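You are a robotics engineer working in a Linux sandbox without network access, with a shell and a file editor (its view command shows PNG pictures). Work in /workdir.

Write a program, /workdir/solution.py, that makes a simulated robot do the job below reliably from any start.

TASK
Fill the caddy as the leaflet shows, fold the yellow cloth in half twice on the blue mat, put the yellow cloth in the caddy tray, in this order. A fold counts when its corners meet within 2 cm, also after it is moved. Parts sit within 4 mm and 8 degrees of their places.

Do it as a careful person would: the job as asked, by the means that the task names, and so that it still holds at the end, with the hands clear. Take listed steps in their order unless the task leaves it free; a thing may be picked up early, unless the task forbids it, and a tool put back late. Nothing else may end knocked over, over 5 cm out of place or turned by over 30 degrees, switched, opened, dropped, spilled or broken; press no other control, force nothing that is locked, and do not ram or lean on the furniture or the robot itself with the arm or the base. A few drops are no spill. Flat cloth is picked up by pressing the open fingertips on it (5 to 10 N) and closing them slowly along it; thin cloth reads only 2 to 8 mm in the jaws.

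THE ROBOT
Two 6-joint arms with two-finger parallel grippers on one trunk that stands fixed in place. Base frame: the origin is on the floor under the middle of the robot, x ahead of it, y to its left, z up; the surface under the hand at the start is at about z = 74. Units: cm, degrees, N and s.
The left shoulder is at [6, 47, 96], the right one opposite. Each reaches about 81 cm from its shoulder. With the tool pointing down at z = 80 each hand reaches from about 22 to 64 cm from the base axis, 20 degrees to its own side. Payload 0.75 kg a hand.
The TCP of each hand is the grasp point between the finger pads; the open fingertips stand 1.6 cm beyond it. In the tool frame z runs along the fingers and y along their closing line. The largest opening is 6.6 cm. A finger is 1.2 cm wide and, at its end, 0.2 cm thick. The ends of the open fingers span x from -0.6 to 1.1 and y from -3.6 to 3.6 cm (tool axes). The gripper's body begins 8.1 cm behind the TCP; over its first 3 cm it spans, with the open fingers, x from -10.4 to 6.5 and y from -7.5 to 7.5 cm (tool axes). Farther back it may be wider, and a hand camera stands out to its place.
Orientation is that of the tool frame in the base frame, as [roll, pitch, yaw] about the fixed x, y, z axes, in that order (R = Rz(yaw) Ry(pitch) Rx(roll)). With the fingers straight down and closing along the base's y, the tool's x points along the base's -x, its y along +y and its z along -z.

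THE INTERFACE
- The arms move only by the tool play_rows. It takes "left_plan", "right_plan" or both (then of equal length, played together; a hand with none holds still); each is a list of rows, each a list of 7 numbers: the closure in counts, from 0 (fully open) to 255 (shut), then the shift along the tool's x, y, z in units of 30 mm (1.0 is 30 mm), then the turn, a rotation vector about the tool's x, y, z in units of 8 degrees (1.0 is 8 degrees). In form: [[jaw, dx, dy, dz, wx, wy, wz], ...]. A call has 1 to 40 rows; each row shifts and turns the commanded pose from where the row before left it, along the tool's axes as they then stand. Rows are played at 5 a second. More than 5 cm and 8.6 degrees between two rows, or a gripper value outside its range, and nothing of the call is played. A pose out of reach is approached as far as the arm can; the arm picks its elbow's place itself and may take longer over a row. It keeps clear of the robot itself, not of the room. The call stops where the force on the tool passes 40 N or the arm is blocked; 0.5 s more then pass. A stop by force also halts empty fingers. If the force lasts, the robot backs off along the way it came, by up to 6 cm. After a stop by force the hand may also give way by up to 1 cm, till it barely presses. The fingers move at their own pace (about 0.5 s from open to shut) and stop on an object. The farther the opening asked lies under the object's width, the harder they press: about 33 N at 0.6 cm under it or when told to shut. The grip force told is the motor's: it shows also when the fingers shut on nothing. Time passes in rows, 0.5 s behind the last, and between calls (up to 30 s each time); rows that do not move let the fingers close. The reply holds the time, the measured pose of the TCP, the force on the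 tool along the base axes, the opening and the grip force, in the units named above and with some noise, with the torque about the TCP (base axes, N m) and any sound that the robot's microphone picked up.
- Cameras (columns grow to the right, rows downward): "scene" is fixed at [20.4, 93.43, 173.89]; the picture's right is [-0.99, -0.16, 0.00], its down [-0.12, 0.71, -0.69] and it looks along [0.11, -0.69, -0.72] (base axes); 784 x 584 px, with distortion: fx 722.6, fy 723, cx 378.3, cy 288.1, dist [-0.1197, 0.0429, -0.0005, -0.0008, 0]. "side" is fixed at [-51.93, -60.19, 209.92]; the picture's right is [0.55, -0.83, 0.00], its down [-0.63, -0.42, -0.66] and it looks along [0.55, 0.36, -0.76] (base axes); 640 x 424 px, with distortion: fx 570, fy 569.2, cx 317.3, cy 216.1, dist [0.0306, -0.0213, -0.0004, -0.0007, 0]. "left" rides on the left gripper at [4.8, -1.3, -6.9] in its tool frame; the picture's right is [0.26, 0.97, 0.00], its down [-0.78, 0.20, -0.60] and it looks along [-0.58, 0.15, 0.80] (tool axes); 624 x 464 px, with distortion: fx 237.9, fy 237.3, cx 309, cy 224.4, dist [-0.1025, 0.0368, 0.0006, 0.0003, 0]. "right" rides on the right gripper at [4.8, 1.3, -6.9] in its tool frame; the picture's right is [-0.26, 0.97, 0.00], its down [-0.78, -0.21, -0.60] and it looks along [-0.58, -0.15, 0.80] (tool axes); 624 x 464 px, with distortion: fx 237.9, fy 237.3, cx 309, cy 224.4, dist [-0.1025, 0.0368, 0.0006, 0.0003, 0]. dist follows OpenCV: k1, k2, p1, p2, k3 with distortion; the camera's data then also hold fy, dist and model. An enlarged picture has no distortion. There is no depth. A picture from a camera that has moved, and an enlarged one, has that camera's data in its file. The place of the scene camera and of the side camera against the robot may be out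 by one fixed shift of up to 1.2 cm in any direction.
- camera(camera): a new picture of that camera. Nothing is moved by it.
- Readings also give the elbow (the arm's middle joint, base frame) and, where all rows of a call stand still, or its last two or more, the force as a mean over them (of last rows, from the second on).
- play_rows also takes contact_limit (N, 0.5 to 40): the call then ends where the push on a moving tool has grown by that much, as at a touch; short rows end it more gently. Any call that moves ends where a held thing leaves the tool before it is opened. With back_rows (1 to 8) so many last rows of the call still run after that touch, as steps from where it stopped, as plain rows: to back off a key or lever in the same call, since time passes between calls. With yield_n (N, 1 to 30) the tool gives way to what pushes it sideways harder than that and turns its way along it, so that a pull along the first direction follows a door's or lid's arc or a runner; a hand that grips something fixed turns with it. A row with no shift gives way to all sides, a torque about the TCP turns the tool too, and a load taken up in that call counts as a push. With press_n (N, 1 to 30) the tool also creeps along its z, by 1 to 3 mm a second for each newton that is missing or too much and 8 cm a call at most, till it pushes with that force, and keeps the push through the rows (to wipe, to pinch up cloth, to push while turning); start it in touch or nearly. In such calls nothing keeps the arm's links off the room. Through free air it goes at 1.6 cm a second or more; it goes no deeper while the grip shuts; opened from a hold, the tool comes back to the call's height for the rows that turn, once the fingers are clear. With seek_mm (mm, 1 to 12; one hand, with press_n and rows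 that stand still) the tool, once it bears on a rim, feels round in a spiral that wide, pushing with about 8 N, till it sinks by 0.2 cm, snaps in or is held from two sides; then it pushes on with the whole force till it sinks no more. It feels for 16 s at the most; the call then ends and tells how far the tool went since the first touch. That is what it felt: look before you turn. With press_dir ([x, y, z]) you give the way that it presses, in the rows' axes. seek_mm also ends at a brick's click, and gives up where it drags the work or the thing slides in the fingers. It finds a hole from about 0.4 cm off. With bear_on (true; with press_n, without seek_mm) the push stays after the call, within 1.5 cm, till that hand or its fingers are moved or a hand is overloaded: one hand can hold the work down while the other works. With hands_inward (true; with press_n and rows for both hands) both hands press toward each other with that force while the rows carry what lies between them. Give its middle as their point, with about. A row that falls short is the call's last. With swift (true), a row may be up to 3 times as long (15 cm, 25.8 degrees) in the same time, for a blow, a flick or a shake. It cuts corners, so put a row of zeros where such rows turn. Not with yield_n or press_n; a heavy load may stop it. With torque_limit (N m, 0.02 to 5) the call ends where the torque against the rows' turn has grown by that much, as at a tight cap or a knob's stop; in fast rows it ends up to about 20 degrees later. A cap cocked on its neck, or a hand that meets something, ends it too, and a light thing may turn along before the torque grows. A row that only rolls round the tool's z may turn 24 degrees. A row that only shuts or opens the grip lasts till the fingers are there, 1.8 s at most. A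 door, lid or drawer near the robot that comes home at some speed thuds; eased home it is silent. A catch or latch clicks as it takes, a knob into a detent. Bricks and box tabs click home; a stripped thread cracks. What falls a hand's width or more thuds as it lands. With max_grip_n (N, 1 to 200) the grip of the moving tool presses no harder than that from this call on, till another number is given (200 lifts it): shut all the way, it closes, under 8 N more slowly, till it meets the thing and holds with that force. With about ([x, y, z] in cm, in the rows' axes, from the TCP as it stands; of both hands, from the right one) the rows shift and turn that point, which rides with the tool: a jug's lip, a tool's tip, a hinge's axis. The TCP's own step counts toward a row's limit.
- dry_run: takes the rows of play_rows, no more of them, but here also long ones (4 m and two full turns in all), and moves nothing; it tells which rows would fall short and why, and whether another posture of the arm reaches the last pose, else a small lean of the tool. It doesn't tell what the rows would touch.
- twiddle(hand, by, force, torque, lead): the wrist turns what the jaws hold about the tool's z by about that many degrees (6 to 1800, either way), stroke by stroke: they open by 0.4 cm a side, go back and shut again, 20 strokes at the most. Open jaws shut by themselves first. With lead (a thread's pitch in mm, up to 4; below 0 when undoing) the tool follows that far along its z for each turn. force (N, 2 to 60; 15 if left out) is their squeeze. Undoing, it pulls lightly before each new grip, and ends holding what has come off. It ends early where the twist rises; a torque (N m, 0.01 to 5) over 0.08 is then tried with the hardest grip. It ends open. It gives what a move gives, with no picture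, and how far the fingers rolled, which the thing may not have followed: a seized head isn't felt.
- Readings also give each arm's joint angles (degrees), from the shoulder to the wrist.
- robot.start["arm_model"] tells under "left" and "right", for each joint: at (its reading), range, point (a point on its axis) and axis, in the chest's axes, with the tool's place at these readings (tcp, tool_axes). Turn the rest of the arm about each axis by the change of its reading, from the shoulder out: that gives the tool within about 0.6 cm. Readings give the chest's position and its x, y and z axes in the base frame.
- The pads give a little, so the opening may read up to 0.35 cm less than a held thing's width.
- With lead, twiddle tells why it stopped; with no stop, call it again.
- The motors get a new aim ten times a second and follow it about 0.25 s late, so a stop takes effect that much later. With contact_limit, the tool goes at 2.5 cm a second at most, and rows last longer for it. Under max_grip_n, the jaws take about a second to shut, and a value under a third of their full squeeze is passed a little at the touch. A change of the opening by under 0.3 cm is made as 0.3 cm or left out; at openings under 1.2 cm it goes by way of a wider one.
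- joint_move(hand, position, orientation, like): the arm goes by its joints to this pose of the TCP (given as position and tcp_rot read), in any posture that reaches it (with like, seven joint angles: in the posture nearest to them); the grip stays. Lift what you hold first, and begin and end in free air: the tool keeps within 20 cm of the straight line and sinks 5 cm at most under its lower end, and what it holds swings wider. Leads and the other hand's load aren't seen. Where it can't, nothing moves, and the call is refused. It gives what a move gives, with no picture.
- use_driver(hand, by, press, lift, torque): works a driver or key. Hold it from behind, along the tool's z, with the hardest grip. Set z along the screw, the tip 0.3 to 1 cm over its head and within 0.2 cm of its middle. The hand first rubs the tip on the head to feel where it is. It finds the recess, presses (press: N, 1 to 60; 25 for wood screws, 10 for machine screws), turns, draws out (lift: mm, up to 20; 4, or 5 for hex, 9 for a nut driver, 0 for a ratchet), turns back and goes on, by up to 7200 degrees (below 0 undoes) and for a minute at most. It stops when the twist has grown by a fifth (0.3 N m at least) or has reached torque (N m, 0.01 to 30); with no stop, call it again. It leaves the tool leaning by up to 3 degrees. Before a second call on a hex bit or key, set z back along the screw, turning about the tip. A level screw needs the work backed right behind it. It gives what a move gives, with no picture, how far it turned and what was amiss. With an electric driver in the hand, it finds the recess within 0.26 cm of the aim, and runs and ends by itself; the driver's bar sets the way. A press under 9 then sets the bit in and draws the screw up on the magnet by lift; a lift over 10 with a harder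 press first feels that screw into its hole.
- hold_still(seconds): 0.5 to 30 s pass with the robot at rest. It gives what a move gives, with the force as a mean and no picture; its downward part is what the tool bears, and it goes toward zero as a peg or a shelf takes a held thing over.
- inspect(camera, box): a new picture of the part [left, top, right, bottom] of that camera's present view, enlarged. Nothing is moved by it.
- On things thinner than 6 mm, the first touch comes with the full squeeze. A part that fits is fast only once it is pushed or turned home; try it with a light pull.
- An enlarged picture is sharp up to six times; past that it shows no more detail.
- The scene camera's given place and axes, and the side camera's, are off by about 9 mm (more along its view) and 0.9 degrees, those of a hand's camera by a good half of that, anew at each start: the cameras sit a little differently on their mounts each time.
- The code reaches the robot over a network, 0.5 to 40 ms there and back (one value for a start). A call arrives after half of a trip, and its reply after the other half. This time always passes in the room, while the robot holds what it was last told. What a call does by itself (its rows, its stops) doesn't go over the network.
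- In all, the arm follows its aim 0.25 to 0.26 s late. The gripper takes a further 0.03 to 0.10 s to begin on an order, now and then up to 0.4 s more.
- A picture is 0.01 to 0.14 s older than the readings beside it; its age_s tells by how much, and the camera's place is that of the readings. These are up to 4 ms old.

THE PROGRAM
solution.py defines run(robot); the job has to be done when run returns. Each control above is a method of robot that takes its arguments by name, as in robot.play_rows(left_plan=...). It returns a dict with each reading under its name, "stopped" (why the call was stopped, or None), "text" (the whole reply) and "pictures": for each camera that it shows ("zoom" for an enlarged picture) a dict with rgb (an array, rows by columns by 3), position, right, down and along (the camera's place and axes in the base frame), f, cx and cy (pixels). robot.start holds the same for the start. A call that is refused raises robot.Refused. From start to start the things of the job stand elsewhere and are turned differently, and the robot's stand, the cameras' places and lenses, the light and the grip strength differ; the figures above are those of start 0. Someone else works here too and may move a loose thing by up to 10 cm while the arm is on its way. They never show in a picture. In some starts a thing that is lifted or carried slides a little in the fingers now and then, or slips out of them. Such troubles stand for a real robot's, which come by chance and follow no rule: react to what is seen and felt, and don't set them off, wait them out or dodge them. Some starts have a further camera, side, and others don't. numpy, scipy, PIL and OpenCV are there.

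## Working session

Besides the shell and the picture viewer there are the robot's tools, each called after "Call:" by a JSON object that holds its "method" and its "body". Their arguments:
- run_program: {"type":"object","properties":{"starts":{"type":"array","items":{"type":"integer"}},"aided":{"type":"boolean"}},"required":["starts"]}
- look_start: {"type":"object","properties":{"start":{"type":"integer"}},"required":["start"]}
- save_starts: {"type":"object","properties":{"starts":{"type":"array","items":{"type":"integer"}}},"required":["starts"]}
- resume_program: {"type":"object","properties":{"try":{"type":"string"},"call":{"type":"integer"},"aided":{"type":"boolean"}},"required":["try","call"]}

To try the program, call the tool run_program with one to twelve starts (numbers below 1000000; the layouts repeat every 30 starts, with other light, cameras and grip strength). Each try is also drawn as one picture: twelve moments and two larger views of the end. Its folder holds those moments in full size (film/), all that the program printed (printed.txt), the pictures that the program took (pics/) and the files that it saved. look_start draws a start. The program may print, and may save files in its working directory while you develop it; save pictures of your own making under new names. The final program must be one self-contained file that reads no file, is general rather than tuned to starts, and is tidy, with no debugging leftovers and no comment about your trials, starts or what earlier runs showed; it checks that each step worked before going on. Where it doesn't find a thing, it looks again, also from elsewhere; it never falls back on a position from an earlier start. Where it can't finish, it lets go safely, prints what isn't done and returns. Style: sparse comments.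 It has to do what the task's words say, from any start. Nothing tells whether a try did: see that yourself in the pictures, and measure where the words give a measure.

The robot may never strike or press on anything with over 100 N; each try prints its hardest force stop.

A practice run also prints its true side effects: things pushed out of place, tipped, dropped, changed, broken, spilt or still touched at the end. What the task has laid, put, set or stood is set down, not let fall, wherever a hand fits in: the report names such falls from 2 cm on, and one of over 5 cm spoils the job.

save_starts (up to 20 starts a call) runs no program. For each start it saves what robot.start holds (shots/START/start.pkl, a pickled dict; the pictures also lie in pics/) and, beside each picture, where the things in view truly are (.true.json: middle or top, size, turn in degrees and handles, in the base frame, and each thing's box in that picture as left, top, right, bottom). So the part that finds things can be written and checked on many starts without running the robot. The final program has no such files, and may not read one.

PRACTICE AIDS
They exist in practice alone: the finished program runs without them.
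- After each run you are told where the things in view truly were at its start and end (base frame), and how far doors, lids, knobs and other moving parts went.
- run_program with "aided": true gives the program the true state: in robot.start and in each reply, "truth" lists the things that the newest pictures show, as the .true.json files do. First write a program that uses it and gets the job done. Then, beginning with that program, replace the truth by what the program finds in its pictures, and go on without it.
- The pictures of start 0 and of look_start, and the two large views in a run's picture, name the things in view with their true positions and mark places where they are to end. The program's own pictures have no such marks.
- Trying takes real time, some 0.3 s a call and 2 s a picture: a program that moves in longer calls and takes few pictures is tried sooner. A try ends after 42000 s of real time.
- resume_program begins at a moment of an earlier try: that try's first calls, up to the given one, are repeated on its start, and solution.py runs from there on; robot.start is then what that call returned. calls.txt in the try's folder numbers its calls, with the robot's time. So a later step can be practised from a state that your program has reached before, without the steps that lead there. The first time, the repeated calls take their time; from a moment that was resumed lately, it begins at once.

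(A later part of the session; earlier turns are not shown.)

```bash
cd /workdir && cat src/p7_fold.py | tail -n +331; cat dev/hook.py dev/cy.py dev/y1.py dev/rs.py
```

```text
    def take_hem(self, outline):
        """Pinch up both ends of the near edge."""
        spots = {}
        for arm, corner, tip in zip((self.right, self.left), outline.corners[[0, 3]], outline.tips[[0, 3]]):
            corner = tip + min(norm(corner - tip), 1.5) * unit(corner - tip)
            spots[arm] = placed(np.r_[corner, outline.yaw], [3.1, -2.5 * arm.side])
        tools = self.pinch_pair({arm: (spot, [outline.yaw - 90 * arm.side]) for arm, spot in spots.items()})
        self.approach(tools)
        pinch(tools, (4, 5))

    def find_overhang(self, arm):
        """The part of the cloth that sticks out over the stand's edge."""
        stance = flat_hold(placed(EDGE, [0, 15 * arm.side, STAND_TOP + 20]), 0, 90, 0, 0, arm.side)
        arm.opening = arm.OPEN
        arm.swing(stance)
        spots = yellow_spots(look(arm), at_height(grid(EDGE[:2] + [30.8, 0], 30, 0.15), STAND_TOP))
        if len(spots) < 60:
            raise Trouble("the cloth does not stick out over the stand")
        return spots

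    def take_corner(self, arm, splay, camera):
        """Get the lower finger under the overhang's corner on this arm's side and clamp it."""
        def stop(x, z, low):
            point = [STAND_FRONT + x, y - P['grip'] * arm.side, STAND_TOP + z]
            tool = flat_hold(point, 0, 180 + 18 * low, splay + low * (7.5 * camera - 22.5 * arm.side - splay), arm.OPEN, camera)
            return self.clear(arm, off_stand(arm, tool, point, room), 0.4, HAND_BODY)

        for room in (1, 1.4, 1.8):
            spots = self.find_overhang(arm)
            y = np.percentile(spots[:, 1], 50 + 49.7 * arm.side)
            out = min(spots[np.abs(spots[:, 1] - y) < 4, 0].max() - STAND_FRONT, 3.5)
            arm.swing(stop(7, 8, 0.5), wait=0)
            with suppress(Trouble):
                sweep({arm: [stop(7, -2, 1)]})
                front = np.insert(grid((y - 3 * arm.side, STAND_TOP - 4), 4.5, 0.15), 0, STAND_FRONT + out, -1)
                droop = STAND_TOP - yellow_spots(look(arm), front)[:, 2].min(initial=STAND_TOP)
                under, tip = -np.clip(droop + 1.2, 4, 6.3), max(np.hypot(out, droop) - 3, P['edge'])
                mark('end', None, y=y, out=out, droop=droop)  # dev
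                sweep({arm: [stop(5, under, 1), stop(0.7, under, 1)]}, 2, wait=0)
                sweep({arm: [stop(1.1, -2, 1), stop(1.6, -0.3, 1), stop(1.6, 0.6, 0.8), stop(1.6, 0.6, 0), stop(tip, 0.6, 0)]}, 0.8)
                arm.settle(stop(tip, 0.6, 0), 0.25, 2, height=0.4)
                clamp(arm)
                mark('shut', arm, gap=10 * arm.gap)  # dev
                return check_hold(arm)
            arm.jaws(arm.OPEN)
            arm.move(shifted(arm.pose, (6, 0)), shifted(arm.pose, (6, 0), 12))
        raise Trouble(f"the {arm.name} hand does not get hold of a corner")

    def take_corners(self, hold):
        """Both hands clamp the overhang's corners and lift the cloth off the stand."""
        for arm, splay, camera in zip((self.right, self.left), hold.splays, hold.cameras):
            self.take_corner(arm, splay, camera)
            self.retake = self.take_from_mat
        hold = hold._replace(span=self.span())
        self.carry(hold, [STAND_FRONT, fingertips(self.right)[1], 0],
                   [(1, 3.5, 170), (1, 10, 145), (8, 12, 135), (14, 17, 125), (14, 25, 100)], 3, STAND_TOP)
        mark('up', self.left)  # dev
        return hold

    def square_up(self):
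        """Change the held edge for the opposite one, by way of the stand, until the hands hold two true corners."""
        left, right = self.left, self.right
        sweep({arm: [dangling(arm, at_height(fingertips(arm), 93), arm.pose[5])] for arm in (left, right)}, 4, wait=0)
        for count in range(6):
            hold = self.stretch(min(self.span() - 1, 24), CLOTH + 2)
            if count >= P['rounds'] and 23.2 < hold.span < 26.5:
                return hold
            self.over_stand(hold, [(5, 20), *arc(20, 75, 50), *arc(20.5, 25), *arc(P['out'], 4)])
            release(left)
            width = np.ptp(self.find_overhang(left)[:, 1])
            mark('landed', None, width=width)  # dev
            if width < 17:
                break
            release(right)
            self.retake = self.take_from_stand
            self.take_corners(hold)
        raise Trouble("the cloth does not hang straight")

    def smooth(self, corner, tip, diagonal):
        """One fingertip holds the cloth while the other strokes it out, from its tip to the corner's place."""
        way, options = unit(unit(corner - tip) + diagonal), []
        spot = corner - max(2.2 * norm(corner - tip) + 1.4, P['iron']) * way
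        for arm in (self.left, self.right):
            with suppress(Trouble):
                cost, tool = self.pinches(arm, spot + 3.3 * way, bearing(way) + np.array([90, -90]))[0]
                options.append((cost + 3 * (arm is self.right), arm, tool))
        if options:
            _, arm, tool = min(options, key=first)
            side = np.sign(pose_frame(tool)[:2, 1] @ way)
            way = side * unit(pose_frame(tool)[:2, 1])
            tools = {arm: shifted(tool, -2.6 * way)}
            self.approach(tools)
            touch(tools, 1.3, 4)
            press({arm: rocking(arm, slope(arm) - 3 * side) + stroke(arm, 2.6 * way, arm.OPEN, 6)
                   + rocking(arm, 4.5 * side)}, 4)
            arm.move(shifted(arm.pose, z=4))

    def smooth_corners(self):
        """Stroke out the corners for as long as that helps. Gives the cloth and how far it is from flat."""
        before, near = np.full(4, 5.5), self.at(13, 14)[:2]
        while True:
            patch = self.find_cloth(near)
            place = patch.square(patch.outline(self.yaw))
            corners = placed(place, CORNERS)
            tips = patch.nearest(corners)
            lacks = norm(corners - tips)
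            off = np.abs(outside(np.r_[corners.mean(0), place[2]], CLOTH, patch.rim))
            mark('seen', None, lacks=lacks, off=np.percentile(off, (50, 98)), place=place, area=patch.area / 8.7)  # dev
            worst = np.argmax(lacks * (lacks < before - 0.3))
            if not P['lack'] < lacks[worst] < before[worst] - 0.3 or np.median(off) > 0.5:
                return patch, max(*lacks, np.percentile(off, 98))
            before[worst], near = lacks[worst], placed(place, [13, 14])
            self.smooth(corners[worst], tips[worst], unit(corners[worst] - corners.mean(0)))

    def lay_flat(self):
        self.lay_triangle(self.take_diagonal(*self.pick_up()))
        self.open_triangle()
        for count in range(4):
            hold = self.square_up()
            self.comb(hold, 27.3)
            self.over_bench(hold, [(31, 31), (31, 27.5), (28, 26), (23, 24), (13, 15, 75), (5, 5, 60), (2, 1.3, 60)])
            self.left.opening = self.right.opening = 1.5
            self.over_bench(hold, [(2, 1.3, 60), (2, 1.3, 60), (-2, 0.9, 100), (-2, 11, 100)])
            patch, off = self.smooth_corners()
            mark('smoothed', None, near=off, area=patch.area / 8.7)  # dev
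            if off < P['flat'] + 0.1 * count:
                return patch
            self.take_hem(patch.outline(self.yaw))
        raise Trouble("the cloth does not lie flat")

    def first_fold(self, patch):
        """Lift the cloth by both ends of its middle line, so that its halves hang together, and lay them on the mat."""
        arms = right, left = self.right, self.left
        place = patch.square(patch.outline(self.yaw))
        tools = {right: self.reaching(right, placed(place, [P['crease'], 2.7]), place[2] + 90, 45),
                 left: self.reaching(left, placed(place, [P['crease'], CLOTH - 3]), place[2] - 90, 9)}
        self.approach(tools)
        pinch(tools, [4.5])
        sweep({arm: [shifted(arm.pose, z=MAT_TOP + 15 - fingertips(arm)[2])] for arm in arms}, 2)
        hold = Hold(CLOTH - 5.9, [-arm.side * norm(arm.pose[3:5]) for arm in arms])
        mark('hung1', None, span=self.span(), leans=hold.splays)  # dev
        self.straighten(hold)
        self.over_bench(hold, LANDING + [15, 0])
        check_hold(left, right)
        mark('lay1', None)  # dev
        return hold

    def change_grip(self, hold):
        """Rest the strip on the stand with its right end sticking out, and take it by that end."""
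        left, right, out = self.left, self.right, P['over'] - 2.7
        sweep({arm: [reachable(arm, shifted(arm.pose, z=z)) for z in (6, 16)] for arm in (right, left)}, 2)
        self.straighten(hold)
        turns = np.array([(9, -12, 0, 15), (7, -13, 30, 15), (3, -14, 60, 15)] + [(out, 8 + y, 90, z) for y, z in LANDING])
        self.carry(hold, turns[:, :3] + [STAND_FRONT, 0, 0], turns[:, 2:] * [0, 1], 3, STAND_TOP)
        check_hold(left, right)
        release(left, right)
        self.retake = self.take_from_stand
        mark('strip', None)  # dev
        return self.take_corners(Hold(0, self.splays, (-1, -1)))

    def second_fold(self, hold):
        """Lay half of the hanging strip on the mat and bring the held corners down on the free ones."""
        def along(place, stops, step):
            self.carry(hold._replace(span=hold.span + P['taut']), np.r_[placed(place, [0, P['aside']]), place[2]], stops, step)
            check_hold(left, right)

        left, right, place, hang = self.left, self.right, self.quarter, CLOTH - 1.6
        back = -min(9, place[0] - STAND_FRONT - 5)
        along(place, [(back, hang + 3)], 4)
        mark('hung2', None)  # dev
        along(place, [(back, hang), (back + 3.5, hang - 1.2, 92), (back + 9, hang - 2.5, 95), (9, hang - 4.5, 98),
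                      (13, hang - 8.4, 105), (15.5, 14, 100), (13.5, 12.3, 75), (11, 10.3, 58), (9, 8.5, 45)], 2)
        corner = Patch([look(right), look(left)], place, MAT_TOP + 0.5).corner(heading(place[2] - 135), place[:2], 8)
        turn = wrap(bearing(corner.inward) - 45 - place[2])
        mark('laid', None, corner=corner.point, off=local(place, corner.point), blunt=corner.blunt, turn=turn)  # dev
        if corner.blunt > P['blunt']:
            raise Trouble("the strip's free end does not lie flat")
        target = np.r_[corner.point, place[2] + 0.7 * np.clip(turn, -20, 20)]
        along(target, [(5, 5.7, 30), (P['short'], 3.3, 10), (P['short'], P['low'], 0)], 1.5)
        mark('down', left)  # dev
        unclamp(left, right)
        return self.find_square(np.r_[placed(target, [7, 7]), target[2]])

    def find_square(self, near):
        self.stand_by()
        outline = Patch([self.peer(self.left, near, 26)], near, MAT_TOP + 0.5).outline(near[2])
        mark('square', None, sides=outline.sides, lack=norm(outline.tips - outline.corners), yaw=outline.yaw)  # dev
        if np.abs(outline.sides - CLOTH / 2).max() > P['square']:
            raise Trouble("the second fold is not even")
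        return np.r_[outline.corners.mean(0), outline.yaw]

    def slide(self, arm, square, goal):
        """The open fingertips push the folded cloth to another place."""
        way, turn = goal[:2] - square[:2], wrap(goal[2] - square[2])
        far = max(square[:2], goal[:2], key=lambda point: norm(point - arm.shoulder[:2]))
        tools = {arm: shifted(self.pinches(arm, far, [bearing(arm.outward(far)) - turn / 2])[0][1], square[:2] - far, 0.5)}
        self.approach(tools)
        touch(tools, arm.OPEN, 3)
        press({arm: gliding(arm, way, turn)}, 3)
        arm.move(shifted(arm.pose, z=5))

    def launch(self, tray):
        """The folded cloth's place in front of the tray, with its closed corner toward the right hand."""
        for offset in (-19, -8.5), (-19, -7), (-19, -5), (-17, -10), (-15, -11), (-13, -13):
            spot = placed(tray, offset)
            with suppress(Trouble):
                way = self.pinches(self.right, spot + self.right.outward(spot), [bearing(spot - tray[:2])])[0][1][5]
                place = np.r_[spot + P['beak'] * heading(way), way + 135]
                if place[0] > STAND_FRONT + 12:
                    return place
        raise Trouble("the right hand does not reach past the caddy")

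    def store(self, square):
        """Pinch the folded cloth at its closed corner and draw it low over the wall, so that it trails into the tray."""
        right, tray = self.right, self.tray
        goal = self.launch(tray)
        self.slide(min(self.left, right, key=lambda arm: norm(goal[:2] - arm.shoulder[:2])), square, goal)
        square = self.find_square(goal)
        spot = square[:2] + P['beak'] * heading(square[2] + 45)
        tool = self.pinches(right, spot, [square[2] - 135])[0][1]
        self.approach({right: tool})
        pinch({right: tool}, (P['wide'], right.OPEN))
        way, stops = tray[:2] + (P['beak'] + 0.5) * unit(tray[:2] - spot) - spot, []
        turn = wrap(bearing(way) - square[2] - 40)
        for share, z in (0, P['lift'] - 1), (0.12, P['lift']), (0.3, P['lift']), (0.5, P['lift'] - 1), (0.7, 2.8), (0.85, 2.1), (1, 1.2):
            point, spin = at_height(spot + share * way, TABLE + z), tool[5] + turn * (1 - np.exp(-3 * share))
            stops.append(self.clear(right, dangling(right, point, spin, (1 - share) * tool[3:5]), 0.8))
        self.retake = self.take_from_tray
        sweep({right: stops}, 1.5)
        mark('drawn', right, gap=10 * right.gap)  # dev
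        release(right)
        patch = Patch([self.peer(right, tray, 30)], tray, FLOOR + 0.7, ["dark"])
        over, outline = outside(tray, TRAY_SIZE, patch.rim).max(), patch.outline(bearing(way) - 45)
        mark('stored', None, over=over, area=patch.area, sides=outline.sides, lack=norm(outline.tips - outline.corners), yaw=outline.yaw - tray[2], mid=local(tray, patch.middle))  # dev
        if over > 0.5 or not 0.2 < patch.area / CLOTH ** 2 < 0.28:
            raise Trouble("the cloth does not lie folded in the tray")
        self.stand_by()

    def fold_and_store(self):
        strip = self.first_fold(self.lay_flat())
        self.store(self.second_fold(self.change_grip(strip)))

import pickle, time
np.set_printoptions(precision=2, suppress=True, linewidth=200)
LOG = dict(views=[], ev=[]); T0 = time.time(); TRUTH = {}; LAST = {}; NCALL = [0]; NOW = [0]
def note_(*a):
    with open('log.txt', 'a') as f: print('[%d %.0f %.0f]' % (NCALL[0], NOW[0], time.time() - T0), *a, file=f)
def dump(): pickle.dump(LOG, open('log.pkl', 'wb'))
class Spy:
    def __init__(s, robot):
        s.r = robot; s.start = robot.start; s.Refused = robot.Refused; s.take(robot.start)
        LOG['start'] = {k: v for k, v in robot.start.items() if k != 'pictures'}
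    def take(s, r):
        LAST.update({a: b for a, b in r.items() if a.startswith(('left_', 'right_'))})
        NOW[0] = r.get('time', NOW[0]) or 0
        for t in r.get('truth') or []: TRUTH[t['name']] = dict(t, at=NCALL[0])
    def __getattr__(s, k):
        def f(**kw):
            r = getattr(s.r, k)(**kw); NCALL[0] += 1; s.take(r)
            if r.get('stopped'): note_('STOP', k, r['stopped'])
            if k == 'play_rows':
                x = [l for l in r['text'].split('\n') if not l.startswith(('left_', 'right_', 'time', 'chest'))]
                if any(w in ' '.join(x) for w in ('short', 'not ', 'reach', 'limit')): note_('TEXT', ' | '.join(x)[:400])
            for name, pic in (r.get('pictures') or {}).items():
                LOG['views'].append(dict(call=NCALL[0], cam=kw.get('camera'), pic={a: b for a, b in pic.items() if a != 'rgb'},
                    reply=dict(LAST, truth=r.get('truth'))))
            return r
        return f
def shot(robot, tag, cam='scene'):
    robot.camera(camera=cam); t = TRUTH['yellow cloth']; LOG['views'][-1]['tag'] = tag
    note_('SHOT', tag, t['at'] == NCALL[0], t['own_corners'], t['lies_open'], t['top_z'], {k: v for k, v in t.items() if k not in ('name', 'centre', 'corners', 'top_z', 'own_corners', 'lies_open', 'box', 'at')})
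ROBOT = []; LOG['marks'] = []; CYCLE = [0]; P = {}
def mark(tag, arm=None, **kw):
    if arm is not None: look(arm)
    t = TRUTH.get('yellow cloth') or {}
    if arm is not None and t and t['at'] != NCALL[0] or tag in SHOTS: ROBOT[0].camera(camera='scene'); t = TRUTH.get('yellow cloth') or {}
    LOG['views'][-1]['tag'] = '%d %s' % (CYCLE[0], tag)
    LOG['marks'].append(dict(kw, tag=tag, cycle=CYCLE[0], call=NCALL[0], t=NOW[0], view=len(LOG['views']) - 1, P=dict(P), arm=arm and arm.name,
        c=np.array(t.get('own_corners', np.zeros((4, 3)))), open=t.get('lies_open'), top=t.get('top_z'), fresh=t.get('at') == NCALL[0],
        **{a.name: dict(tool=a.tool, gap=float(a.gap), force=a.force) for a in ROBOT[1:]}))
    note_('MARK', tag, *['%.2f' % a.gap for a in ROBOT[1:]], kw)
SHOTS = set()
def where(item):
    t = TRUTH.get(item.name) or {}
    return np.r_[t.get('centre', [0, 0, 0]), t.get('tilt', 0)]
ZOOMS = []
def zoom(point, radius, cam='scene', tag=''):
    p = ROBOT[0].start['pictures'].get(cam) if 'pictures' in ROBOT[0].start else None
    p = p or LOG.setdefault('cam' + cam, None) or ROBOT[0].camera(camera=cam)['pictures'][cam]; LOG['cam' + cam] = {k: v for k, v in p.items() if k != 'rgb'}
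    d = np.subtract(point, p['position']); w = d @ p['along']; u, v, r = p['cx'] + p['f'] * (d @ p['right']) / w, p['cy'] + p['f'] * (d @ p['down']) / w, p['f'] * radius / w
    im = ROBOT[0].inspect(camera=cam, box=[int(u - r), int(v - r), int(u + r), int(v + r)])['pictures']['zoom']['rgb']
    ZOOMS.append(cv2.putText(cv2.resize(np.ascontiguousarray(im[..., ::-1]), (400, 400), interpolation=cv2.INTER_AREA), tag, (4, 16), 0, .5, (255, 255, 255)))
    z = ZOOMS + [0 * ZOOMS[0]] * (-len(ZOOMS) % 3); cv2.imwrite('zooms.png', np.vstack([np.hstack(z[i:i + 3]) for i in range(0, len(z), 3)]))
    mark('zoom', None, at=tag)
import traceback
SHOTS = {'hung1', 'hung2', 'fail', 'short', 'lay1', 'stretched', 'landed', 'strip'}
LIMIT = 4200
CHOICES = dict(apex=[2], ridge=[-135], rounds=[1,2], out=[22.3], lack=[.9], flat=[1.0], blunt=[4], square=[4], crease=[14.6], over=[2.5], edge=[0.5], grip=[2.4], dive=[40], rear=[28], short=[2.8], wide=[6], lift=[6], beak=[7.3], iron=[7.4], aside=[2.5], taut=[.6], low=[1.6])
def cycles(F):
    rng = np.random.default_rng(); LOG['state']['bench'] = F.bench; t0 = time.time(); quick = 0
    while time.time() - t0 < LIMIT and quick < 4:
        CYCLE[0] += 1; t1 = NOW[0]
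        P.update({k: v[rng.integers(len(v))] for k, v in CHOICES.items()})
        try:
            F.fold_and_store()
        except Trouble as e: mark('fail', None, why=str(e))
        except Exception: mark('fail', None, why=traceback.format_exc()[-400:])
        try:
            F.put_down()
        except Exception as e: mark('fail', None, why='putdown ' + repr(e))
        for a in (F.left, F.right): a.untangle()
        quick = quick + 1 if NOW[0] - t1 < 40 else 0; dump()
def go(F, L, R): cycles(F)
import traceback
def run(robot):
    robot = Spy(robot); L, R = Arm(robot, 'left'), Arm(robot, 'right'); ROBOT[:] = robot, L, R
    rng = np.random.default_rng(); out = []
    try:
        s = survey_table(robot, L, R); table = Table(s)
        LOG['state'] = dict(L=L.error, R=R.error, mat=s.mat, caddy=s.caddy, bal=(L.balance, R.balance))
        try: Filling(table).fill()
        except Exception as e:
            print(traceback.format_exc()[-300:])
            for a in (L, R): a.jaws(6.6); a.move(raised(a.pose, 95))
        LOG['state']['caddy_end'] = table.caddy; note_('FILLED')
        cycles(Folding(table))
    except Exception: print(traceback.format_exc()[-600:])
    finally: dump(); print('t', NOW[0], round(time.time() - T0))
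import traceback
def setup(robot):
    robot, L, R, mat, caddy = restore(robot); ROBOT[:] = robot, L, R
    T = Table.__new__(Table); T.left, T.right, T.mat, T.caddy, T.places = L, R, mat, caddy, {}
    T.places = {i: T.well(i) for i in ITEMS}; T.caddy_home = caddy
    for a in (L, R): a.opening = 0.0 if a.gap < 1 else float(a.gap)
    return Folding(T), L, R
def run(robot):
    try: go(*setup(robot))
    except Trouble as e: print(e)
    except Exception: print(traceback.format_exc()[-500:])
    finally: dump(); print('t', NOW[0], round(time.time() - T0))
```

```bash
cd /workdir && python3 dev/vw.py 128_start55 2,3,4,5,6,7 3; cat src/p2_view.py
```

```text
# ---------------------------------------------------------------- pictures

def sample(image, pixels):
    flat = np.asarray(pixels, np.float32).reshape(-1, 2)
    padded = np.resize(flat, (len(flat) // 1024 + 1, 1024, 2))
    values = cv2.remap(np.asarray(image, np.float32), padded, None, cv2.INTER_LINEAR)
    values = values.reshape((-1,) + image.shape[2:])[:len(flat)]
    return values.reshape(np.shape(pixels)[:-1] + image.shape[2:])


def disc(radius):
    y, x = np.mgrid[-int(radius):int(radius) + 1, -int(radius):int(radius) + 1]
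    return (np.hypot(x, y) <= radius).astype(np.uint8)


def grid(centre, half, cell):
    ticks = np.arange(-round(half / cell), round(half / cell) + 1) * cell
    return np.stack(np.meshgrid(centre[0] + ticks, centre[1] + ticks), -1)


class View:
    """A picture from a hand's camera."""

    def __init__(self, arm, picture):
        self.arm, self.joints = arm, arm.joints
        axes = Rotation.from_matrix(np.transpose([picture[k] for k in ("right", "down", "along")]))
        self.reading = frame(picture["position"], axes.as_matrix())
        self.focal = np.array([picture["f"], picture.get("fy", picture["f"])])
        self.centre = np.array([picture["cx"], picture["cy"]])
        self.dist = np.array(picture.get("dist", np.zeros(5)), float)
        self.raw = cv2.GaussianBlur(np.asarray(picture["rgb"], np.float32), (0, 0), 0.7)
        self.size = np.array(self.raw.shape[1::-1])
        self.masks = {}

    @property
    def rgb(self):
        return self.raw * self.arm.balance

    @property
    def frame(self):
        return self.arm.camera(self.joints, self.reading, self.arm.error)

    def project(self, points, camera=None):
        camera = self.frame if camera is None else camera
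        local = (points - camera[:3, 3]) @ camera[:3, :3]
        x, y = np.moveaxis(np.clip(local[..., :2] / np.maximum(local[..., 2:], 0.01), -4, 4), -1, 0)
        k1, k2, p1, p2 = self.dist[:4]
        r = x * x + y * y
        gain = 1 + k1 * r + k2 * r * r + 2 * (p1 * y + p2 * x)
        return np.stack([x * gain + p2 * r, y * gain + p1 * r], -1) * self.focal + self.centre

    def rays(self, pixels):
        """Undistorted directions in the camera's axes, with z = 1."""
        seen = (np.asarray(pixels, float) - self.centre) / self.focal
        rays = at_height(seen, 1.0)
        for _ in range(12):
            rays[..., :2] += 0.8 * (seen - (self.project(rays, np.eye(4)) - self.centre) / self.focal)
        return rays

    def on_level(self, pixels, z):
        camera = self.frame
        rays = self.rays(pixels) @ camera[:3, :3].T
        return (camera[:3, 3] + rays * (z - camera[2, 3]) / rays[..., 2:])[..., :2]

    def shows(self, pixels, margin=2):
        return ((pixels >= margin) & (pixels <= self.size - 1 - margin)).all(-1)

    def mask(self, colour):
        if self.masks.get(colour, (None,))[0] is not self.arm.balance:
            self.masks[colour] = self.arm.balance, self.classify(colour)
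        return self.masks[colour][1]

    def classify(self, colour):
        r, g, b = np.moveaxis(np.log(self.rgb + 8), -1, 0)
        red, blue, light = r - g, b - g, self.rgb.max(-1)
        grey = (np.abs(red - 0.08) < 0.25) & (np.abs(blue + 0.03) < 0.27)
        return {
            "blue": lambda: (blue - red > 0.4) & (red < -0.15) & (blue > 0.12),
            "wood": lambda: (red + 0.45 * blue > 0.08) & (red < 0.6) & (blue < -0.1),
            "straw": lambda: (red + 0.42 * blue < 0.06) & (np.abs(red - 0.25) < 0.25) & (blue < -0.24),
            "yellow": lambda: self.mask("straw") & ((light > 150) | (blue < -0.6)),
            "red": lambda: (red > 0.6) & (blue > -0.35),
            "green": lambda: (red < -0.12) & (blue < -0.3),
            "teal": lambda: (red < -0.35) & (np.abs(blue) < 0.25),
            "orange": lambda: (red > 0.42) & (blue < -0.48),
            "white": lambda: grey & (light > 150),
            "dark": lambda: grey & (light < 125),
        }[colour]()

    def tint(self, colour):
        return self.rgb @ np.float32({
            "red": (1, -0.5, -0.5), "green": (-0.6, 1.3, -0.7), "teal": (-1, 0.5, 0.5),
            "white": (0.2, 0.2, 0.2), "orange": (0.8, 0, -0.8)}[colour])


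def look(arm):
    return View(arm, arm.robot.camera(camera=arm.name)["pictures"][arm.name])


def magnify(view, point, radius):
    """An enlarged picture of what lies within the radius of the point."""
    half = radius * view.focal[0] / norm(point - view.frame[:3, 3])
    centre = np.clip(view.project(point), half, view.size - half)
    box = [int(edge) for edge in (*(centre - half), *(centre + half))]
    return View(view.arm, view.arm.robot.inspect(camera=view.arm.name, box=box)["pictures"]["zoom"])


def facing(point, distance, spin, lean=(0, 0)):
    """The pose from which the hand's camera sees the point clear of the fingers."""
    tool = pose(point, point[2], spin, lean)
    tool[:3] -= pose_frame(tool)[:3, :3] @ [4.8 - 0.2 * distance, 0, distance - 6.9]
    return tool
```

View /workdir/view/a.png

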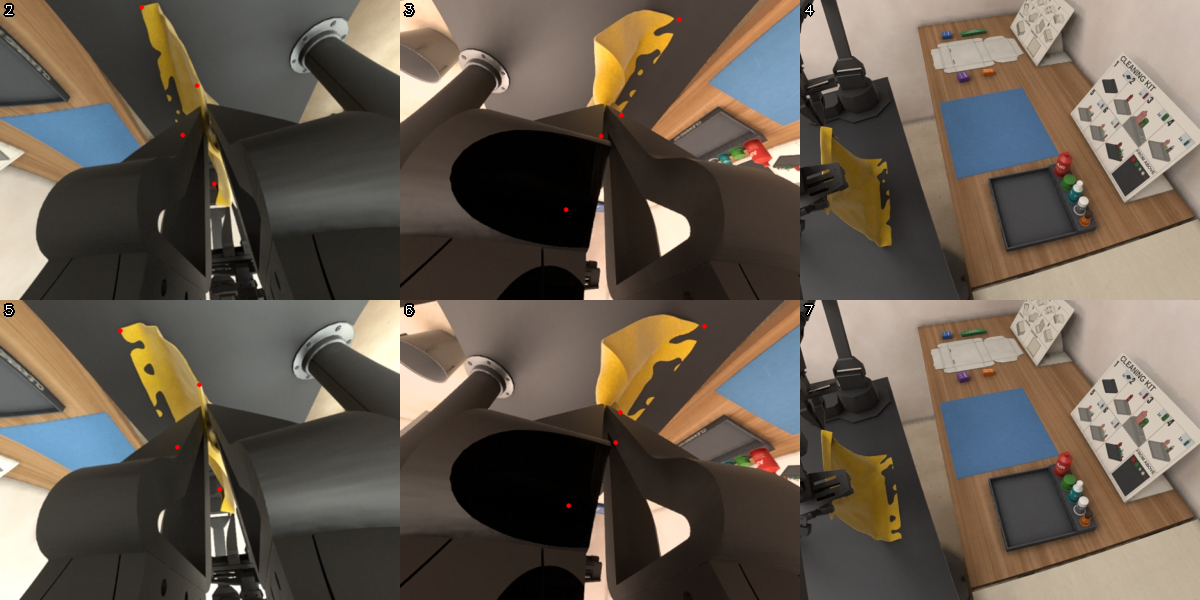

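```bash
cd /workdir && cat src/p4b_table.py src/p5_caddy.py
```

```text
# ---------------------------------------------------------------- room for the hands

def block(*spans):
    ticks = [np.linspace(low, high, int((high - low) / 1.7) + 2) for low, high in spans]
    return np.stack(np.meshgrid(*ticks), -1).reshape(-1, 3)


HAND_BODY = np.concatenate([block((-1.9, 2.4), (-7.5, 7.5), (-9.8, -7)), block((3, 6.7), (-2.4, 2.4), (-9.3, -7)),
                            block((-3.6, 2.5), (-3, 3), (-22, -10)), block((-10.6, -4), (-2.4, 2.4), (-14, -9.7))])


def hand_points(opening):
    fingers = [(x * min(0.6 + 0.42 * d, 2.8), side * (opening / 2 + y * np.clip(0.55 * d - 0.2, 0.2, 2.5)), 1.6 - d)
               for d in np.arange(0, 8.5, 0.9) for x in (-1, 0, 1) for y in (0, 1) for side in (-1, 1)]
    return np.concatenate([fingers, HAND_BODY])


def backed(tool, distance):
    return np.r_[tool[:3] - distance * pose_frame(tool)[:3, 2], tool[3:]]


def rolled(point, yaw, tilt):
    """The pose with the fingertips on the point and the wrist tilted back."""
    return backed(frame_pose(frame(point, rot([0, 0, yaw]) @ rot([0, -tilt, 0]) @ np.diag([-1, 1, -1]))), TIP)


def local(place, points):
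    return placed(np.array([0, 0, -place[2]]), np.asarray(points)[..., :2] - place[:2])


def outside(place, size, points):
    """How far the points lie outside a rectangle; negative inside it."""
    return (np.abs(local(place, points)) - size / 2).max(-1)


class Table:
    """Where things stand, and how much room they leave a hand."""

    def __init__(self, survey):
        self.left, self.right = survey.arms
        self.mat, self.caddy, self.caddy_home, self.places = survey.mat, survey.caddy, survey.caddy, {}
        for item in ITEMS:
            spots = self.ground(self.caddy, 42)
            sure, place = find_standing(survey.views, item, spots[spots[:, 2] == TABLE])
            if sure > 0.35:
                self.places[item] = place

    def well(self, item):
        return Place(placed(self.caddy, [item.well, WELL_ROW, FLOOR]), UP)

    def move_caddy(self, caddy):
        seated = [item for item, place in self.places.items() if norm(place.foot - self.well(item).foot) < 0.1]
        self.caddy = caddy
        self.places.update({item: self.well(item) for item in seated})

    def overview(self, arm, point, distance=30):
        """Look at the point from three sides, and measure the caddy's place anew."""
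        park(self.left if arm is self.right else self.right)
        arm.opening, ahead, views = arm.OPEN, arm.outward(point), []
        for side in (1, 0, -1):
            stances = [raised(facing(at_height(point, TABLE + 3), distance, bearing(ahead) + 35 * side,
                                     tilt * ahead - 8 * side * left_of(ahead)), CLEAR) for tilt in range(10, 51, 5)]
            travel(arm, next((s for s in stances if arm.reaches(s, 57)), within_reach(arm, stances[4])))
            views.append(look(arm))
        old = self.caddy  # dev
        rough = seek_caddy(views, self.caddy)
        fits = [fit for view in views if (fit := track_caddy(view, rough)) is not None]
        if fits:
            self.move_caddy(np.median(fits, 0))
        mark('overview', None, fits=len(fits), moved=self.caddy - old)  # dev
        return views

    def shift_caddy(self, way):
        """The right hand takes the caddy by a wall and slides it this way."""
        arm, caddy = self.right, self.caddy
        options = [rolled(placed(caddy, [u, v, TABLE + 0.9]), caddy[2] + yaw, tilt) for tilt in (0, 20, -20)
                   for u, v, yaw in ((8, -13.1, 180), (11.7, -9, 90), (5, -13.1, 180), (11.7, -5, 90), (2, -13.1, 180))]
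        tool = max(options, key=lambda t: arm.reaches(t) * min(
            1, *(self.room(arm, shifted(t, share * way, 2 * share), hand_points(2.8)) for share in (0, 1))))
        park(self.left)
        arm.opening = 2.8
        travel(arm, shifted(tool, z=3))
        arm.settle(tool, 0.3, 3, height=0.25)
        arm.jaws(0, rows=3)
        mark('wall', arm, gap=arm.gap, way=way, tool=tool)  # dev
        arm.move(shifted(arm.pose, way), step=0.4, wait=1)
        arm.jaws(2.0)
        arm.move(shifted(arm.pose, z=6), step=2)
        self.overview(arm, caddy[:2] + way)

    def ground(self, near, span):
        """Spots on the table and in the tray."""
        spots = grid(near, span, 0.4).reshape(-1, 2)
        within = outside(self.caddy, CADDY_SIZE, spots) < 0
        free = ~within | (local(self.caddy, spots)[:, 1] < WELL_ROW - 3)
        return at_height(spots, np.where(within, FLOOR, TABLE))[free & (spots[:, 0] > STAND_FRONT) | ~free.any()]

    def room(self, arm, tool, hand, item=None):
        """Least distance from these points of the hand, and from the forearm, to all but the item."""
        matrix = pose_frame(tool)
        wrist = backed(tool, arm.HAND)[:3]
        forearm = wrist + np.outer(range(0, 25, 3), unit(arm.shoulder - wrist)) - [0, 0, 4]
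        points = np.concatenate([hand @ matrix[:3, :3].T + matrix[:3, 3], forearm])
        xy, z = points[:, :2], points[:, 2]
        back, off = local(self.caddy, xy)[:, 1], outside(self.caddy, CADDY_SIZE, xy)
        top = np.where(norm(points - tool[:3]) > 6, z - TABLE, np.inf)
        stand = np.maximum(xy[:, 0] - STAND_FRONT - 1, z - STAND_TOP - 2)
        leaflet = np.maximum(19 + 0.5 * (z - TABLE) - back, z - 101)
        walls = np.maximum(np.abs(off + 0.25) - 0.25, z - WALL_TOP)
        wells = np.max([off, WELL_ROW - 3 - back, z - RIM], 0) + 0.7
        items = []
        for other, (foot, axis) in self.places.items():
            aside, along = norm(np.cross(points - foot, axis)), (points - foot) @ axis
            items += [np.max([aside - width / 2, along - height, -along], 0) for width, height
                      in ((other.width, other.shoulder), (other.cap_width, other.height)) if other is not item]
        return np.min([top, stand, leaflet, walls, wells, *items])


# ---------------------------------------------------------------- filling the caddy

def gripping(point, yaw, tilt):
    """The pose that has the point between its fingertips, with a level closing line."""
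    return shifted(pose(point, point[2], yaw, tilt * heading(yaw)), -0.4 * np.sin(np.radians(tilt)) * heading(yaw))


def grips(arm, item, place, tilt):
    """The poses that hold the item at this place with the fingers tilted so far from its axis."""
    point = place.foot + max(4.6, item.shoulder - 1.8) * place.axis
    if place.axis[2]:
        turns = sorted(range(-140, 141, 10), key=abs) if abs(tilt) < 70 else ()
        return [gripping(point, bearing(arm.outward(point)) + turn, tilt) for turn in turns]
    side = 1 if tilt > 0 else -1
    cos, sin = heading(tilt - 90 * side)
    if cos < 0.69:
        return []
    tool = gripping(point, bearing(side * place.axis), tilt - 90 * side)
    return [arm.unwound(backed(tool, max(TIP - (item.width / 2 - 0.25 - 0.6 * abs(sin)) / cos, 0)))]


def footed(tool, foot, point):
    """The pose, moved so that the held item's foot is at the point."""
    return np.r_[point - pose_frame(tool)[:3, :3] @ foot, tool[3:]]


Grasp = namedtuple("Grasp", "room arm tilt take")


class Filling:
    def __init__(self, table):
        self.table, self.left, self.right, self.places = table, table.left, table.right, table.places

    def identify(self, views, item, near):
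        well, spots = self.table.well(item), self.table.ground(near, 22)
        around = grid(well.foot, 2, 0.4).reshape(-1, 2)
        seated = find_standing(views, item, at_height(around[norm(around - well.foot[:2]) < 0.7], FLOOR))[0]
        perched, on_rim = find_standing(views, item, at_height(around, RIM))
        standing = max((seated, well), (0.8 * perched, on_rim), find_standing(views, item, spots), key=first)
        options = [(sure * sharpness(views, item, place), place)
                   for sure, place in (standing, find_lying(views, item, spots)) if sure > 0.3]
        place = max(options, key=first)[1] if options else None
        mark('identify', None, item=item.name, kind='?' if place is None else 'W' if place is well else 'R' if place is on_rim else 'S' if place.axis[2] else 'L', place=np.r_[place] if place else np.zeros(6), true=where(item))  # dev
        return place

    def locate(self, item):
        """Look for the item where it was last, then all round the caddy."""
        last = [self.places[item].foot[:2]] if item in self.places else []
        for near in last + list(placed(self.table.caddy, [(0, -14), (20, -10), (0, 10), (-22, -8)])):
            arm = self.right if norm(near - self.right.shoulder[:2]) < norm(near - self.left.shoulder[:2]) + 10 else self.left
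            place = self.identify(self.table.overview(arm, near), item, near)
            if place is not None:
                self.places[item] = place
                return place
        raise Trouble(f"the {item.name} was not found")

    def best_grip(self, arm, item, places, tilt, spare=0.5, wanted=0.9):
        """The room that the best pose for one of these places leaves, with the pose and the place."""
        hand, best = hand_points(min(item.width + spare, arm.OPEN)), (-9, None, None)
        for place in places:
            for rank, tool in enumerate(grips(arm, item, place, tilt)):
                if best[0] < wanted - rank / 120 and arm.stretch(tool) < 59.8:
                    path = [backed(tool, distance) for distance in (0, 3, 6, 10)]
                    if arm.reaches(tool, 59.8) and arm.reaches(path[-1], 59.8):
                        room = min(wanted, *(self.table.room(arm, p, hand, item) for p in path))
                        best = max(best, (room - rank / 120, tool, place), key=first)
        return best

    def plan(self, item, targets, steepest, least):
        source = self.places[item]
        best = Grasp(-0.65, None, 0, None)
        for tilt in sorted(range(0 if source.axis[2] else -steepest, steepest + 1, 4), key=abs):
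            for arm in (self.right, self.left):
                if best.room < 0.9 - abs(tilt) / 200 and grips(arm, item, source, tilt):
                    room = self.best_grip(arm, item, targets, tilt)[0]
                    if room - abs(tilt) / 200 > best.room:
                        spare, take, _ = self.best_grip(arm, item, [source], tilt, 2.0, 1.5)
                        if spare > least:
                            best = max(best, Grasp(min(room, 0.6 * spare) - abs(tilt) / 200, arm, tilt, take), key=first)
        return best if best.arm else None

    def in_tray(self, item, turns=()):
        """Places in the tray where the item can wait for a better grip: upright, or lying so turned from the arm."""
        others = [foot + other.height / 2 * axis for other, (foot, axis) in self.places.items() if other is not item]
        spots = [spot for spot in placed(self.table.caddy, [(3.5, -5, FLOOR), (-3.5, -5, FLOOR), (3.5, 0, FLOOR)])
                 if all(norm(spot - other) > 8 for other in others)]
        axes = at_height(heading(bearing(self.right.outward(self.table.caddy)) + np.array(turns)), 0)
        return ([Place(spot + item.width / 2 * UP - item.height / 2 * axis, axis) for axis in axes for spot in spots]
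                or [Place(spot, UP) for spot in spots])

    def pick(self, item, grasp):
        """Gives the item's place in the tool's axes."""
        arm, tool, (foot, axis) = grasp.arm, grasp.take, self.places[item]
        park(self.left if arm is self.right else self.right)
        arm.opening = arm.OPEN
        travel(arm, backed(tool, 10))
        view, spots = look(arm), foot + 0.9 * item.shoulder * axis + at_height(grid((0, 0), 0.8, 0.4), 0)
        if sample(view.mask(item.colour) | view.mask(item.cap), view.project(spots)).mean() < 0.1:
            raise Trouble(f"the {item.name} is no longer where it was")
        arm.opening = min(item.width + 2.0, arm.OPEN)
        if arm.move(backed(tool, 7), backed(tool, 1), step=2.5, wait=1):
            raise Trouble(f"the way to the {item.name} is blocked")
        arm.settle(tool, 0.15, 5 if axis[2] else 2, height=0.3)
        inverse = np.linalg.inv(arm.tool)
        arm.jaws(item.width - 0.2, rows=5, wait=1)
        arm.jaws(0)
        self.check_grip(item, arm)
        return Place((inverse @ [*foot, 1])[:3] * [1, 0, 1], inverse[:3, :3] @ axis)

    def check_grip(self, item, arm, stopped=None):
        if stopped or abs(arm.gap - item.width) > 0.6:
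            raise Trouble(f"the {item.name} is not firmly in the hand")

    def carry(self, item, arm, held, tool):
        """Take the item to a pose by the lowest way that has room, going round the others if need be."""
        axes = [np.cross((0, 1, 0), held.axis), (0, 1, 0), held.axis]
        rims = [held.foot + at_height(item.width / 2 * heading(np.arange(0, 360, 45)), z) @ axes for z in (0, 3)]
        hand, start, tool = np.concatenate([hand_points(item.width), *rims]), arm.pose, arm.unwound(tool)
        detours = [(0, 0), *(size * heading(way) for size in (5, 9) for way in (0, 30, -30, 60, -60, 90, -90))]
        for lift, detour in product(range(4, 20, 2), detours):
            top = max(start[2] + lift, tool[2])
            stops = raised(start, top), raised(shifted(start, detour), top), raised(tool, top)
            path = arm.leg(*stops[:2], 5)[1:] + arm.leg(*stops[1:], 23)
            if all(self.table.room(arm, p, hand, item) > 1.3 for p in path) and arm.reaches(stops[1], 60.3):
                break
        mark('carry', None, lift=lift, detour=detour)  # dev
        stopped = arm.move(*stops, tool, step=2.5, wait=1)
        self.places[item] = Place(at_height(arm.pose, TABLE), UP)
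        self.check_grip(item, arm, stopped)

    def seat(self, item, grasp, held):
        """Dip the tipped item's low edge into the well, draw it against the wall, right it and push it down."""
        arm = grasp.arm
        _, tool, well = self.best_grip(arm, item, [self.table.well(item)], grasp.tilt)
        mouth = np.r_[well.foot[:2], tool[5]]

        def over(forward, aside, z, tip=9):
            return footed(gripping(well.foot, tool[5], grasp.tilt + tip), held.foot, placed(mouth, [forward, aside, RIM + z]))

        def foot():
            point = arm.tool @ [*held.foot, 1]
            return np.r_[local(mouth, point), point[2] - RIM]

        self.carry(item, arm, held, over(0, 0, 1.8, 5))
        for forward, aside in ((0.35, 0), (0.6, 0.3), (0.6, -0.3)):
            arm.settle(over(forward, aside, 0.9), 0.12, 5, held.foot, 0.3)
            arm.move(over(forward - 0.2, aside, -0.6), step=0.3)
            trace = []  # dev
            for count in range(9):
                trace.append(foot())  # dev
                if foot()[2] < -0.6 or foot()[0] < -0.8:
                    break
                arm.move(over(foot()[0] - 0.22, aside + 0.1 * (-1) ** count, foot()[2] - 0.13), wait=1)
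            self.check_grip(item, arm)
            mark('dipped', arm, trace=np.array(trace), true=where(item))  # dev
            wall = max(foot()[0], -0.5)
            for tip in (9, 8, 6, 4, 2, 2, 2):
                _, y, z = foot()
                if -2.3 < z < -0.4:
                    arm.move(over(wall * (z > -1.5) - 0.1, y, z - 0.5, tip), step=0.25, wait=1)
                    trace.append(foot())  # dev
            mark('seated', None, trace=np.array(trace[count + 1:]))  # dev
            if foot()[2] < -1.3:
                return self.let_go(item, arm, well, 0.5)
        raise Trouble(f"the {item.name} does not go into its well")

    def set_down(self, item, grasp, held, places):
        arm = grasp.arm
        _, tool, place = self.best_grip(arm, item, places, grasp.tilt)
        if tool is None:
            raise Trouble(f"there is no place for the {item.name}")
        self.carry(item, arm, held, footed(tool, held.foot, place.foot + 3.5 * UP))
        arm.move(shifted(arm.pose, z=-2), step=1)
        arm.press([arm.row()] * 8, 2)
        self.let_go(item, arm, place, 1.5)

    def let_go(self, item, arm, place, spare):
        self.places[item] = place
        arm.jaws(item.width + spare, rows=4)
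        arm.move(backed(arm.pose, 10), step=2.5)

    def fetch(self, item):
        """Take the item to its well or, if no grip does for that, to the tray."""
        aims = [([self.table.well(item)], 60), (self.in_tray(item), 68),
                (self.in_tray(item, (150, -150, 120, -120)), 132), (self.in_tray(item, (80, -80, 40, -40)), 132)]
        for least, (targets, steepest) in [*product([0.8], aims[:2]), *product([-0.8], aims)]:
            if grasp := self.plan(item, targets, steepest, least):
                break
        else:
            raise Trouble(f"the {item.name} is out of reach")
        mark('plan', None, item=item.name, hand=grasp.arm.name, tilt=grasp.tilt, room=grasp.room, steepest=steepest)  # dev
        arm, held = grasp.arm, None
        try:
            held = self.pick(item, grasp)
            if steepest == 60:
                self.seat(item, grasp, held)
            else:
                self.set_down(item, grasp, held, targets)
        except Trouble as trouble:
            mark('trouble', None, why=str(trouble), gap=arm.gap)  # dev
            with suppress(Trouble):
                if held and abs(arm.gap - item.width) < 0.6:
                    return self.set_down(item, grasp, held, self.in_tray(item) + self.in_tray(item, range(0, 360, 45)))
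            if held and arm.gap > 0.5:
                arm.press([arm.row()] * 25, 2)
            self.let_go(item, arm, self.places[item], 1.5)

    def draw_caddy(self):
        """Draw the caddy a little nearer if a well is at the end of the arms' reach."""
        arm, well = self.right, self.table.well(ITEMS[0]).foot
        if min(norm(well - hand.shoulder * [1, 1, 0] - FLOOR * UP) for hand in (self.left, arm)) < 75.8:
            return
        self.table.shift_caddy(-min(norm(well[:2] - arm.shoulder[:2]) - 74.8, 3.4) * arm.outward(well))

    def fill(self):
        self.draw_caddy()
        for item in ITEMS:
            for _ in range(8):
                if norm(self.locate(item).foot - self.table.well(item).foot) < 0.1:
                    break
                self.fetch(item)
            else:
                raise Trouble(f"the {item.name} is not in its well")
```

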